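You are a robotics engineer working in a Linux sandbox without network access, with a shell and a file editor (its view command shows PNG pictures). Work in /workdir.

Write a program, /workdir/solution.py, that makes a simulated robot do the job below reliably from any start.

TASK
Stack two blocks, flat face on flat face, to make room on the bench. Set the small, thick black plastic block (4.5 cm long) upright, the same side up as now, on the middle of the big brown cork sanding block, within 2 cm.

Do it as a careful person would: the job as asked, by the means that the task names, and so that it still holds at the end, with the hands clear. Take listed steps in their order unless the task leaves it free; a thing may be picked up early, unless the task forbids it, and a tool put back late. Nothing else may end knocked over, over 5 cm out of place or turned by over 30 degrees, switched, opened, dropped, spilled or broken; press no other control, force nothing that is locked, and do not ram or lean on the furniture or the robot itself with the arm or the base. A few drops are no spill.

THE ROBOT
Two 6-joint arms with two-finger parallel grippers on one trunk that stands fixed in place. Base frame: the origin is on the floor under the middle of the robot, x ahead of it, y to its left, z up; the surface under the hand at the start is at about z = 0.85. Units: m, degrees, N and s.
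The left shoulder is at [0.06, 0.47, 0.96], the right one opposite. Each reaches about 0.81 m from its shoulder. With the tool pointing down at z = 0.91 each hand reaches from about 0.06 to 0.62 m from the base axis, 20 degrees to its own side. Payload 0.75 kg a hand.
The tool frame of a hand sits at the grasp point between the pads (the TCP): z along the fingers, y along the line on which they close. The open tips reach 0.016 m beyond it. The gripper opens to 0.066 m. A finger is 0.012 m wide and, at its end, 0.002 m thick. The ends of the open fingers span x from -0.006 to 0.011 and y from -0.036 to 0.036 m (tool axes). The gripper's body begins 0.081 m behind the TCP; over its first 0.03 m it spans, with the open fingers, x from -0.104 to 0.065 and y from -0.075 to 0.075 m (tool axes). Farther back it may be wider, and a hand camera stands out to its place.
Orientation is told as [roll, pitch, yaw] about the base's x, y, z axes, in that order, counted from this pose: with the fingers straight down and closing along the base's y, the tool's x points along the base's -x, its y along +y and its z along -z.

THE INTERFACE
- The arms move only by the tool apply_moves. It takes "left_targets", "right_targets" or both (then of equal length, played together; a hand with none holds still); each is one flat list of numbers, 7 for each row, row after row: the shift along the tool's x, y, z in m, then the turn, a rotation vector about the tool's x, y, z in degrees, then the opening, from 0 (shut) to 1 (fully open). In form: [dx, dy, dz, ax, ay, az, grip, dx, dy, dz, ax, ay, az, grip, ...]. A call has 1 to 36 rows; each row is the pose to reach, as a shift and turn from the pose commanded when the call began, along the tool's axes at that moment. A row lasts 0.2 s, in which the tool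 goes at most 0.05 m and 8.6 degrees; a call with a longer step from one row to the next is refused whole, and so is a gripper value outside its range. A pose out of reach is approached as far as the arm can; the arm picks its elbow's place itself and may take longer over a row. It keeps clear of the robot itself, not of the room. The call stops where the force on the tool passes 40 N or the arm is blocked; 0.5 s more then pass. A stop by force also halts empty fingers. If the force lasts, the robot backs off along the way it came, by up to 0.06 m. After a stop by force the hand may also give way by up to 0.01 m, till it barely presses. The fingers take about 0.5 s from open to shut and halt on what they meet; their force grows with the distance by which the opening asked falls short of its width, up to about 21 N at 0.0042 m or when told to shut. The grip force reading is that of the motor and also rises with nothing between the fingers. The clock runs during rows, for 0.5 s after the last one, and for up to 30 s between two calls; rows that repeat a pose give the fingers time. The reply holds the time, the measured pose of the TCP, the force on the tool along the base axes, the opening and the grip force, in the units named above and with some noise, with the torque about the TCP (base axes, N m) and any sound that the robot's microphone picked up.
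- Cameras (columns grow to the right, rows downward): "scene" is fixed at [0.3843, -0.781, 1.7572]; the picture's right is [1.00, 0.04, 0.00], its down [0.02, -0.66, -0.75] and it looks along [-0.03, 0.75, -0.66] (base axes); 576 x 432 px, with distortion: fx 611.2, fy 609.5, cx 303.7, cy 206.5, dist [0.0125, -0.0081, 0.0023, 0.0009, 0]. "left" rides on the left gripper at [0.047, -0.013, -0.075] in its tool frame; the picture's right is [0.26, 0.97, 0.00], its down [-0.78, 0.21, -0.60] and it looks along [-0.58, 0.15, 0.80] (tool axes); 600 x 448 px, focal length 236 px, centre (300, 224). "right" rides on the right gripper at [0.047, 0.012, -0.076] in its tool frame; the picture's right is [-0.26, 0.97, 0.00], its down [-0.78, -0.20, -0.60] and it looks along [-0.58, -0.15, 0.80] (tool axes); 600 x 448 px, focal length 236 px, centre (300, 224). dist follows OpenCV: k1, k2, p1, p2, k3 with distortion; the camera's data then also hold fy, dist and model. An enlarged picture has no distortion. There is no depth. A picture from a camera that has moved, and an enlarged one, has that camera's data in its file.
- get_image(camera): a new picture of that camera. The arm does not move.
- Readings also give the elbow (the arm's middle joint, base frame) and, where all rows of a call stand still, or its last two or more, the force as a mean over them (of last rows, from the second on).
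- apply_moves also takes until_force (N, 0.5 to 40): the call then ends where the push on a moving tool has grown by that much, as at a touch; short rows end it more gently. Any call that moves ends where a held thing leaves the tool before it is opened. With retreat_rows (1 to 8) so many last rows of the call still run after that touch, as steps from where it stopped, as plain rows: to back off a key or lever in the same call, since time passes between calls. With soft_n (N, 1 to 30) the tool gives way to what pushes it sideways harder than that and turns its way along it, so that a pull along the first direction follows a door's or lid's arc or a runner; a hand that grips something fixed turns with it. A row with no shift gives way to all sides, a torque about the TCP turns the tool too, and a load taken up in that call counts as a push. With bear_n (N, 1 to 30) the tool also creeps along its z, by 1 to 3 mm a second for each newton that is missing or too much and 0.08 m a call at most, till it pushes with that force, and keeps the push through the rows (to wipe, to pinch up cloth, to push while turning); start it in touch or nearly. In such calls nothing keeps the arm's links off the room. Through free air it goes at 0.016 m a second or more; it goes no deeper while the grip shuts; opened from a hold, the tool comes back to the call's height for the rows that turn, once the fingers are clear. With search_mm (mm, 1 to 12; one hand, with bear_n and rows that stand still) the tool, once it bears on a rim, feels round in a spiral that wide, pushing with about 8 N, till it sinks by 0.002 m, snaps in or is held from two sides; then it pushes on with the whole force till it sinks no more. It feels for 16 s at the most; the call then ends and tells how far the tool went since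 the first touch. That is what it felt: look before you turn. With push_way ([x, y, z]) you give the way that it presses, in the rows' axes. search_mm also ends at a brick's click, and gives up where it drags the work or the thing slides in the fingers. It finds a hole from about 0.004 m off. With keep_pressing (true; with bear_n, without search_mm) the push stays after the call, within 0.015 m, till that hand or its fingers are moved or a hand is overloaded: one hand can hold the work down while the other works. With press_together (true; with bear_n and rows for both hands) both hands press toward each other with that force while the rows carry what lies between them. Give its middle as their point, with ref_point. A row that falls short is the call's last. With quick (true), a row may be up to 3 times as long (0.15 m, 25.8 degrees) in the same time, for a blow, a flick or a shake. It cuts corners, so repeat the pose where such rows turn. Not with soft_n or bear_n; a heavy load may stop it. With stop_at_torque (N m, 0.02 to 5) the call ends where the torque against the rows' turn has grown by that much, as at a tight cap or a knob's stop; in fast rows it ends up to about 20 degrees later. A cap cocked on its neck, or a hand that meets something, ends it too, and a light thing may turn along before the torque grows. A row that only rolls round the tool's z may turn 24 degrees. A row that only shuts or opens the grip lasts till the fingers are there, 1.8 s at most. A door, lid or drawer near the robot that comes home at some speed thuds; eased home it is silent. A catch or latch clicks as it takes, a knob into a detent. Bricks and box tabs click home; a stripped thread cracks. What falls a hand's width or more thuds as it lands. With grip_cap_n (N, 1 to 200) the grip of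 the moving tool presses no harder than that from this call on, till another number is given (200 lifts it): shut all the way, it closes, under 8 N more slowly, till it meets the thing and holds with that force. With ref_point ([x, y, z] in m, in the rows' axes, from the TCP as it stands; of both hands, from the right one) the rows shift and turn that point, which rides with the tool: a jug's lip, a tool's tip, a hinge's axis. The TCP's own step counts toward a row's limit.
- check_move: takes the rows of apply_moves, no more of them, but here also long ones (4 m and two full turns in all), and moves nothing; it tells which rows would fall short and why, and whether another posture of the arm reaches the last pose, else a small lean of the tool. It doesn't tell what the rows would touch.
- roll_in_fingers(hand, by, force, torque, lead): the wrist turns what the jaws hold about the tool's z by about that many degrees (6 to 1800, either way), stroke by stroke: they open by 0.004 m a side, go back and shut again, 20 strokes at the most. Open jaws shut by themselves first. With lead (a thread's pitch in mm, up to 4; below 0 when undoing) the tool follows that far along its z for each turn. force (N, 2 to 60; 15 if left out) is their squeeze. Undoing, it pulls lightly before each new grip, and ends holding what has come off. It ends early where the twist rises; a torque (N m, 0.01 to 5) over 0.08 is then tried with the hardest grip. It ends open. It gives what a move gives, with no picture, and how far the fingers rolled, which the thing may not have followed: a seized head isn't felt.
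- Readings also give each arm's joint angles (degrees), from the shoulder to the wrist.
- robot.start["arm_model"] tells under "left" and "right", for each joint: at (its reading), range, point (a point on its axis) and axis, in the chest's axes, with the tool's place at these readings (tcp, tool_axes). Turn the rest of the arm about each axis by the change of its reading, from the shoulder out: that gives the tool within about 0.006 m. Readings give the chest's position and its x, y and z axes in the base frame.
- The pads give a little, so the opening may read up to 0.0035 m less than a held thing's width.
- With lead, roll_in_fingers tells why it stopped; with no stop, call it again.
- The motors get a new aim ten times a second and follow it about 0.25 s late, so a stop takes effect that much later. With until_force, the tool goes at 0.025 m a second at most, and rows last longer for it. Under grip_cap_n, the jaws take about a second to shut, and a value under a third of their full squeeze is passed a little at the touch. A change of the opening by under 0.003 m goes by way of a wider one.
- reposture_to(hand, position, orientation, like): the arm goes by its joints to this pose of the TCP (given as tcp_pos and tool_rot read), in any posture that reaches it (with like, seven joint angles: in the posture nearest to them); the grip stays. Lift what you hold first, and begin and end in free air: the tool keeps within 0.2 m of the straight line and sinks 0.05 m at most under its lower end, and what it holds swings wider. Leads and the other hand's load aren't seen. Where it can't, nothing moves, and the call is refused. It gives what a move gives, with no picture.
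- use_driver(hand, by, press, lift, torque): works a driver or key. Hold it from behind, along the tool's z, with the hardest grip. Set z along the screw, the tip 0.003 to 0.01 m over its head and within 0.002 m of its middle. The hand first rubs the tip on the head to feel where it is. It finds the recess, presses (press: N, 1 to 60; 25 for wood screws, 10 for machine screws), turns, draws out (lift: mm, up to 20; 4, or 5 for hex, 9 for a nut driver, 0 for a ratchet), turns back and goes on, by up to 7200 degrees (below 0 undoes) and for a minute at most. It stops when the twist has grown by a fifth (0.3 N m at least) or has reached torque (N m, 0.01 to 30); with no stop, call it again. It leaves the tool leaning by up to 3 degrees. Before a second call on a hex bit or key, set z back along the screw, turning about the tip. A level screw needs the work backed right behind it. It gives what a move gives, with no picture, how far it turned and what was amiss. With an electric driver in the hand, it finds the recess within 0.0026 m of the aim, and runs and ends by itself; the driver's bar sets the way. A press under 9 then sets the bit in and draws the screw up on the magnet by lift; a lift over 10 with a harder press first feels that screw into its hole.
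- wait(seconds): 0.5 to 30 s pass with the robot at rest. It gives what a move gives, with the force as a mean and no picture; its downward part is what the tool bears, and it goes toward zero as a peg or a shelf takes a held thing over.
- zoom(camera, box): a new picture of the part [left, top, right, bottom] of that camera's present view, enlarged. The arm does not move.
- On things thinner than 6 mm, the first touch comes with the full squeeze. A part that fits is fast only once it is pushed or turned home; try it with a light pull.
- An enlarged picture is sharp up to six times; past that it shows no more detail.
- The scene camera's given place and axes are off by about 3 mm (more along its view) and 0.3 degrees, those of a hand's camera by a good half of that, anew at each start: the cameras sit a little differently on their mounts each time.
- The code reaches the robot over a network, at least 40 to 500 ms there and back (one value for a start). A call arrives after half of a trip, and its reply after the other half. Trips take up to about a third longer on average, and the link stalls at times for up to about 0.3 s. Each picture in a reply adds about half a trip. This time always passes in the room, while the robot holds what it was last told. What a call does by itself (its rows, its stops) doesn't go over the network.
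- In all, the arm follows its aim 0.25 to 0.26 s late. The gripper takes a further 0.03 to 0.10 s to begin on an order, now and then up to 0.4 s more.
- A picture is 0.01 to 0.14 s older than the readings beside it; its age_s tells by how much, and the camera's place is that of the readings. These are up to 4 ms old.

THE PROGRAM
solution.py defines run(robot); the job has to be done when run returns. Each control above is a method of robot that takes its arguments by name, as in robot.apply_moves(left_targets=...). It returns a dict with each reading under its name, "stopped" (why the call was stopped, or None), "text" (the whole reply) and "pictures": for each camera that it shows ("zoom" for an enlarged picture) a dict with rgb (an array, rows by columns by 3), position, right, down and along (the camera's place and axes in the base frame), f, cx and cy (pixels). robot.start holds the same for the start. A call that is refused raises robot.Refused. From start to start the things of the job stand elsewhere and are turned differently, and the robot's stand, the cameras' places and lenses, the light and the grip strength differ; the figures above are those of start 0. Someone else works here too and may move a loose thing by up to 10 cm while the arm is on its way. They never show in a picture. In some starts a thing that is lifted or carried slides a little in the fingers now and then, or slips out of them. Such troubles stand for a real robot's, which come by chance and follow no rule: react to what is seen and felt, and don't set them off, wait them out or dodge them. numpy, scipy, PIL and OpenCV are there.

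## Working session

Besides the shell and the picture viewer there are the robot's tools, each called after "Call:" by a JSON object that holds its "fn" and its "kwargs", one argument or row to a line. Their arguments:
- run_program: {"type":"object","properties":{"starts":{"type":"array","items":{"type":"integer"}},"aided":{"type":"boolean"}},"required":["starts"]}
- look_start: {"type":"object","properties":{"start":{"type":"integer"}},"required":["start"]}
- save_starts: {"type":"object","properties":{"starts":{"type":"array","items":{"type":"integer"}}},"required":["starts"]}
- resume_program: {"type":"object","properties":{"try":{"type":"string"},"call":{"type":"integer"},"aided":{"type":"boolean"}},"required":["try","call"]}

Start 0 reads:
time: 0.0
left_tcp_pos: [0.3217, 0.1485, 1.0312]
left_tool_rot: [0.5, 0.4, -0.1]
left_wrist_force: [1.3, 0.5, -0.2]
left_wrist_torque: [-0.04, 0.02, -0.01]
left_finger_gap: 0.0659
left_grasp_force: 0.1
left_joint angles: [50.9, 11.3, 0.0, 80.9, 0.0, 88.5, 50.7]
left_elbow: [0.1337, 0.3804, 1.2397]
right_tcp_pos: [0.3535, -0.6841, 1.0241]
right_tool_rot: [1.1, 1.8, -0.1]
right_wrist_force: [-0.8, -0.1, -0.3]
right_wrist_torque: [-0.01, 0.0, 0.01]
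right_finger_gap: 0.0661
right_grasp_force: 0.1
right_joint angles: [-36.0, 2.5, 0.0, 93.9, -0.2, 85.7, -35.9]
right_elbow: [0.1187, -0.5135, 1.2588]
chest position: [0.0001, 0.0001, 0.9599]
chest axes: [[1.0, -0.0002, 0.0], [0.0002, 1.0, 0.0], [0.0, 0.0, 1.0]]
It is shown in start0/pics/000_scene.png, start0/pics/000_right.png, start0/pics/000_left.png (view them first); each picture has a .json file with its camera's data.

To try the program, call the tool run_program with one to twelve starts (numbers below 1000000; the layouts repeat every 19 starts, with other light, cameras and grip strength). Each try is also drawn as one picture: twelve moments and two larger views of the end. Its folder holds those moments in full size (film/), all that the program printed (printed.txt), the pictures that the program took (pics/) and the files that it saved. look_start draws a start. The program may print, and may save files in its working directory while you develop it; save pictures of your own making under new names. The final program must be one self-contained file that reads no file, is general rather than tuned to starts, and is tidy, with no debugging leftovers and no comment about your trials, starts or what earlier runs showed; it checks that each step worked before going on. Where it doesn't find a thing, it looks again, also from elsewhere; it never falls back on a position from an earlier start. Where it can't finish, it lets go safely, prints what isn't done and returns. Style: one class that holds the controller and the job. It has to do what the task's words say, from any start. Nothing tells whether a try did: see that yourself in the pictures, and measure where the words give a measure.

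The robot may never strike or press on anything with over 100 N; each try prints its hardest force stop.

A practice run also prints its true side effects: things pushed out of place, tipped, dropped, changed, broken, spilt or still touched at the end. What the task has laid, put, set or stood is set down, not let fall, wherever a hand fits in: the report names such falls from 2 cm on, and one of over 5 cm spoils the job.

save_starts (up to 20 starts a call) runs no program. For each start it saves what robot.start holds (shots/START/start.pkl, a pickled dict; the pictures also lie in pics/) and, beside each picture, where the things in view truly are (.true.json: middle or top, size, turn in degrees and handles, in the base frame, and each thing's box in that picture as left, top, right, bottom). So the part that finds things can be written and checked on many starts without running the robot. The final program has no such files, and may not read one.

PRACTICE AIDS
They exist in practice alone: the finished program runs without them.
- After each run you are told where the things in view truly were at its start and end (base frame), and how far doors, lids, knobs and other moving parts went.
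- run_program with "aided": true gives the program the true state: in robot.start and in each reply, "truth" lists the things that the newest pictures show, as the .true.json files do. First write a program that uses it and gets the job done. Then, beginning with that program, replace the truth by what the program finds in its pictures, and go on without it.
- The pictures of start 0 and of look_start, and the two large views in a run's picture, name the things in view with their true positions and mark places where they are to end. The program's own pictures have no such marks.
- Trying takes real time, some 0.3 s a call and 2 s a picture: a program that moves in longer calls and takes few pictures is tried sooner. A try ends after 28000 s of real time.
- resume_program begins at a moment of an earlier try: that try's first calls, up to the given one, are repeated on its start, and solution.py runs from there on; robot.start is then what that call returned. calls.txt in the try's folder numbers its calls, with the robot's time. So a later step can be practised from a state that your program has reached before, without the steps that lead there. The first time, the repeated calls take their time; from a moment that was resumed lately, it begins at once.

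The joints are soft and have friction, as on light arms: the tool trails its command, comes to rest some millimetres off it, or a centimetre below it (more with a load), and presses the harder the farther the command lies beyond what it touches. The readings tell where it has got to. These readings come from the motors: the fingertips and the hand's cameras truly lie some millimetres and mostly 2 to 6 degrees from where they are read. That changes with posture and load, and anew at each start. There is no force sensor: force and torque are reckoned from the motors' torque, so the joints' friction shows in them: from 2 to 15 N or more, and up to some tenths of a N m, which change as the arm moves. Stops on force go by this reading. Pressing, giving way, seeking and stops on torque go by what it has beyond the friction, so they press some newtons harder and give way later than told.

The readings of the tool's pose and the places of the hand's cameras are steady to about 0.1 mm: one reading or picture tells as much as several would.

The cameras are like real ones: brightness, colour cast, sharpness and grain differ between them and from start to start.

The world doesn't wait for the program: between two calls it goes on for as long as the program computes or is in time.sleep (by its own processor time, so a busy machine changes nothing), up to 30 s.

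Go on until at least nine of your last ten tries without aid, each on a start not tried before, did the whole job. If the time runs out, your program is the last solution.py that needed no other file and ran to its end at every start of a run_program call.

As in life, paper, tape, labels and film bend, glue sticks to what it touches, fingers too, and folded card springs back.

```bash
cd /workdir; ls -laR . | head -50; cat start0/pics/*.json; nproc; free -g
```

```text
.:
total 16
drwxr-xr-x  4 agent agent 4096 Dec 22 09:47 .
drwxr-xr-x 22 root  root  4096 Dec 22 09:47 ..
drwxr-xr-x  2 agent agent 4096 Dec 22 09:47 pics
drwxr-xr-x  3 agent agent 4096 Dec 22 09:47 start0

./pics:
total 8
drwxr-xr-x 2 agent agent 4096 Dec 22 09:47 .
drwxr-xr-x 4 agent agent 4096 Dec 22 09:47 ..

./start0:
total 12
drwxr-xr-x 3 agent agent 4096 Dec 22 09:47 .
drwxr-xr-x 4 agent agent 4096 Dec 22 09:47 ..
drwxr-xr-x 2 agent agent 4096 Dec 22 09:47 pics

./start0/pics:
total 1084
drwxr-xr-x 2 agent agent   4096 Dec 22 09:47 .
drwxr-xr-x 3 agent agent   4096 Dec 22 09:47 ..
-rw-r--r-- 1 agent agent    197 Jan  1  1970 000_left.json
-rw-r--r-- 1 agent agent 347201 Jan  1  1970 000_left.png
-rw-r--r-- 1 agent agent    199 Jan  1  1970 000_right.json
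-rw-r--r-- 1 agent agent 385782 Jan  1  1970 000_right.png
-rw-r--r-- 1 agent agent    273 Jan  1  1970 000_scene.json
-rw-r--r-- 1 agent agent 348355 Jan  1  1970 000_scene.png
{"position": [0.2747, 0.1363, 1.107], "right": [-0.2539, 0.9672, 0.0112], "down": [0.7809, 0.1982, 0.5923], "along": [0.5706, 0.1592, -0.8056], "f": 236.0, "cx": 300.0, "cy": 224.0, "age_s": 0.125}{"position": [0.3091, -0.6734, 1.1007], "right": [0.2582, 0.966, 0.0103], "down": [0.7941, -0.2183, 0.5672], "along": [0.5502, -0.1384, -0.8235], "f": 236.0, "cx": 300.0, "cy": 224.0, "age_s": 0.118}{"position": [0.3843, -0.781, 1.7572], "right": [0.9993, 0.0363, 0.0], "down": [0.0241, -0.6626, -0.7486], "along": [-0.0272, 0.7481, -0.663], "f": 611.2, "cx": 303.7, "cy": 206.5, "fy": 609.5, "dist": [0.0125, -0.0081, 0.0023, 0.0009, 0], "model": "radial", "age_s": 0.14}2
               total        used        free      shared  buff/cache   available
Mem:               3           0           3           0           0           3
Swap:              0           0           0
```

View /workdir/start0/pics/000_scene.png

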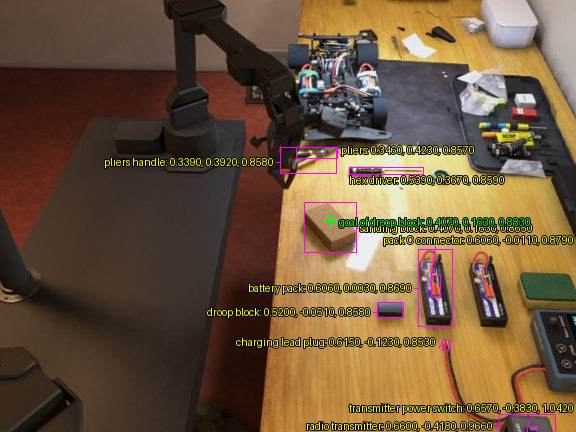

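View /workdir/start0/pics/000_right.png

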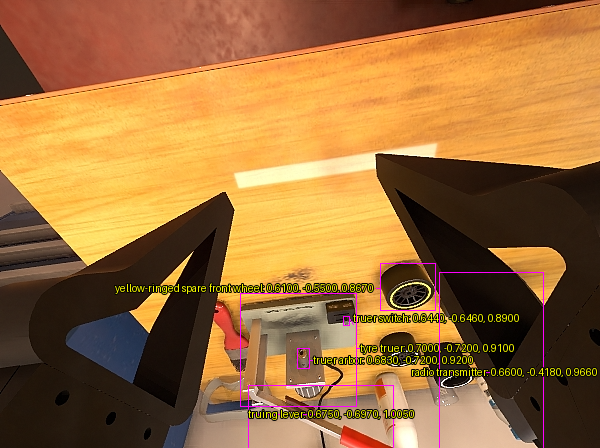

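View /workdir/start0/pics/000_left.png

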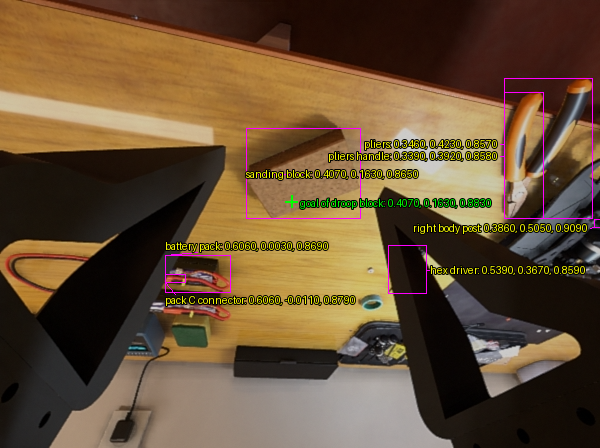

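Call:
{"fn": "save_starts", "kwargs": {
  "starts": [0,1,2,3,4,5,6,7,8,9,10,11,12,13,14,15,16,17,18]
}}

```text
shots/0: start.pkl, pics/000_scene.true.json, pics/000_right.true.json, pics/000_left.true.json
shots/1: start.pkl, pics/000_scene.true.json, pics/000_right.true.json, pics/000_left.true.json
shots/2: start.pkl, pics/000_scene.true.json, pics/000_right.true.json, pics/000_left.true.json
shots/3: start.pkl, pics/000_scene.true.json, pics/000_right.true.json, pics/000_left.true.json
shots/4: start.pkl, pics/000_scene.true.json, pics/000_right.true.json, pics/000_left.true.json
shots/5: start.pkl, pics/000_scene.true.json, pics/000_right.true.json, pics/000_left.true.json
shots/6: start.pkl, pics/000_scene.true.json, pics/000_right.true.json, pics/000_left.true.json
shots/7: start.pkl, pics/000_scene.true.json, pics/000_right.true.json, pics/000_left.true.json
shots/8: start.pkl, pics/000_scene.true.json, pics/000_right.true.json, pics/000_left.true.json
shots/9: start.pkl, pics/000_scene.true.json, pics/000_right.true.json, pics/000_left.true.json
shots/10: start.pkl, pics/000_scene.true.json, pics/000_right.true.json, pics/000_left.true.json
shots/11: start.pkl, pics/000_scene.true.json, pics/000_right.true.json, pics/000_left.true.json
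shots/12: start.pkl, pics/000_scene.true.json, pics/000_right.true.json, pics/000_left.true.json
shots/13: start.pkl, pics/000_scene.true.json, pics/000_right.true.json, pics/000_left.true.json
shots/14: start.pkl, pics/000_scene.true.json, pics/000_right.true.json, pics/000_left.true.json
shots/15: start.pkl, pics/000_scene.true.json, pics/000_right.true.json, pics/000_left.true.json
shots/16: start.pkl, pics/000_scene.true.json, pics/000_right.true.json, pics/000_left.true.json
shots/17: start.pkl, pics/000_scene.true.json, pics/000_right.true.json, pics/000_left.true.json
shots/18: start.pkl, pics/000_scene.true.json, pics/000_right.true.json, pics/000_left.true.json
```

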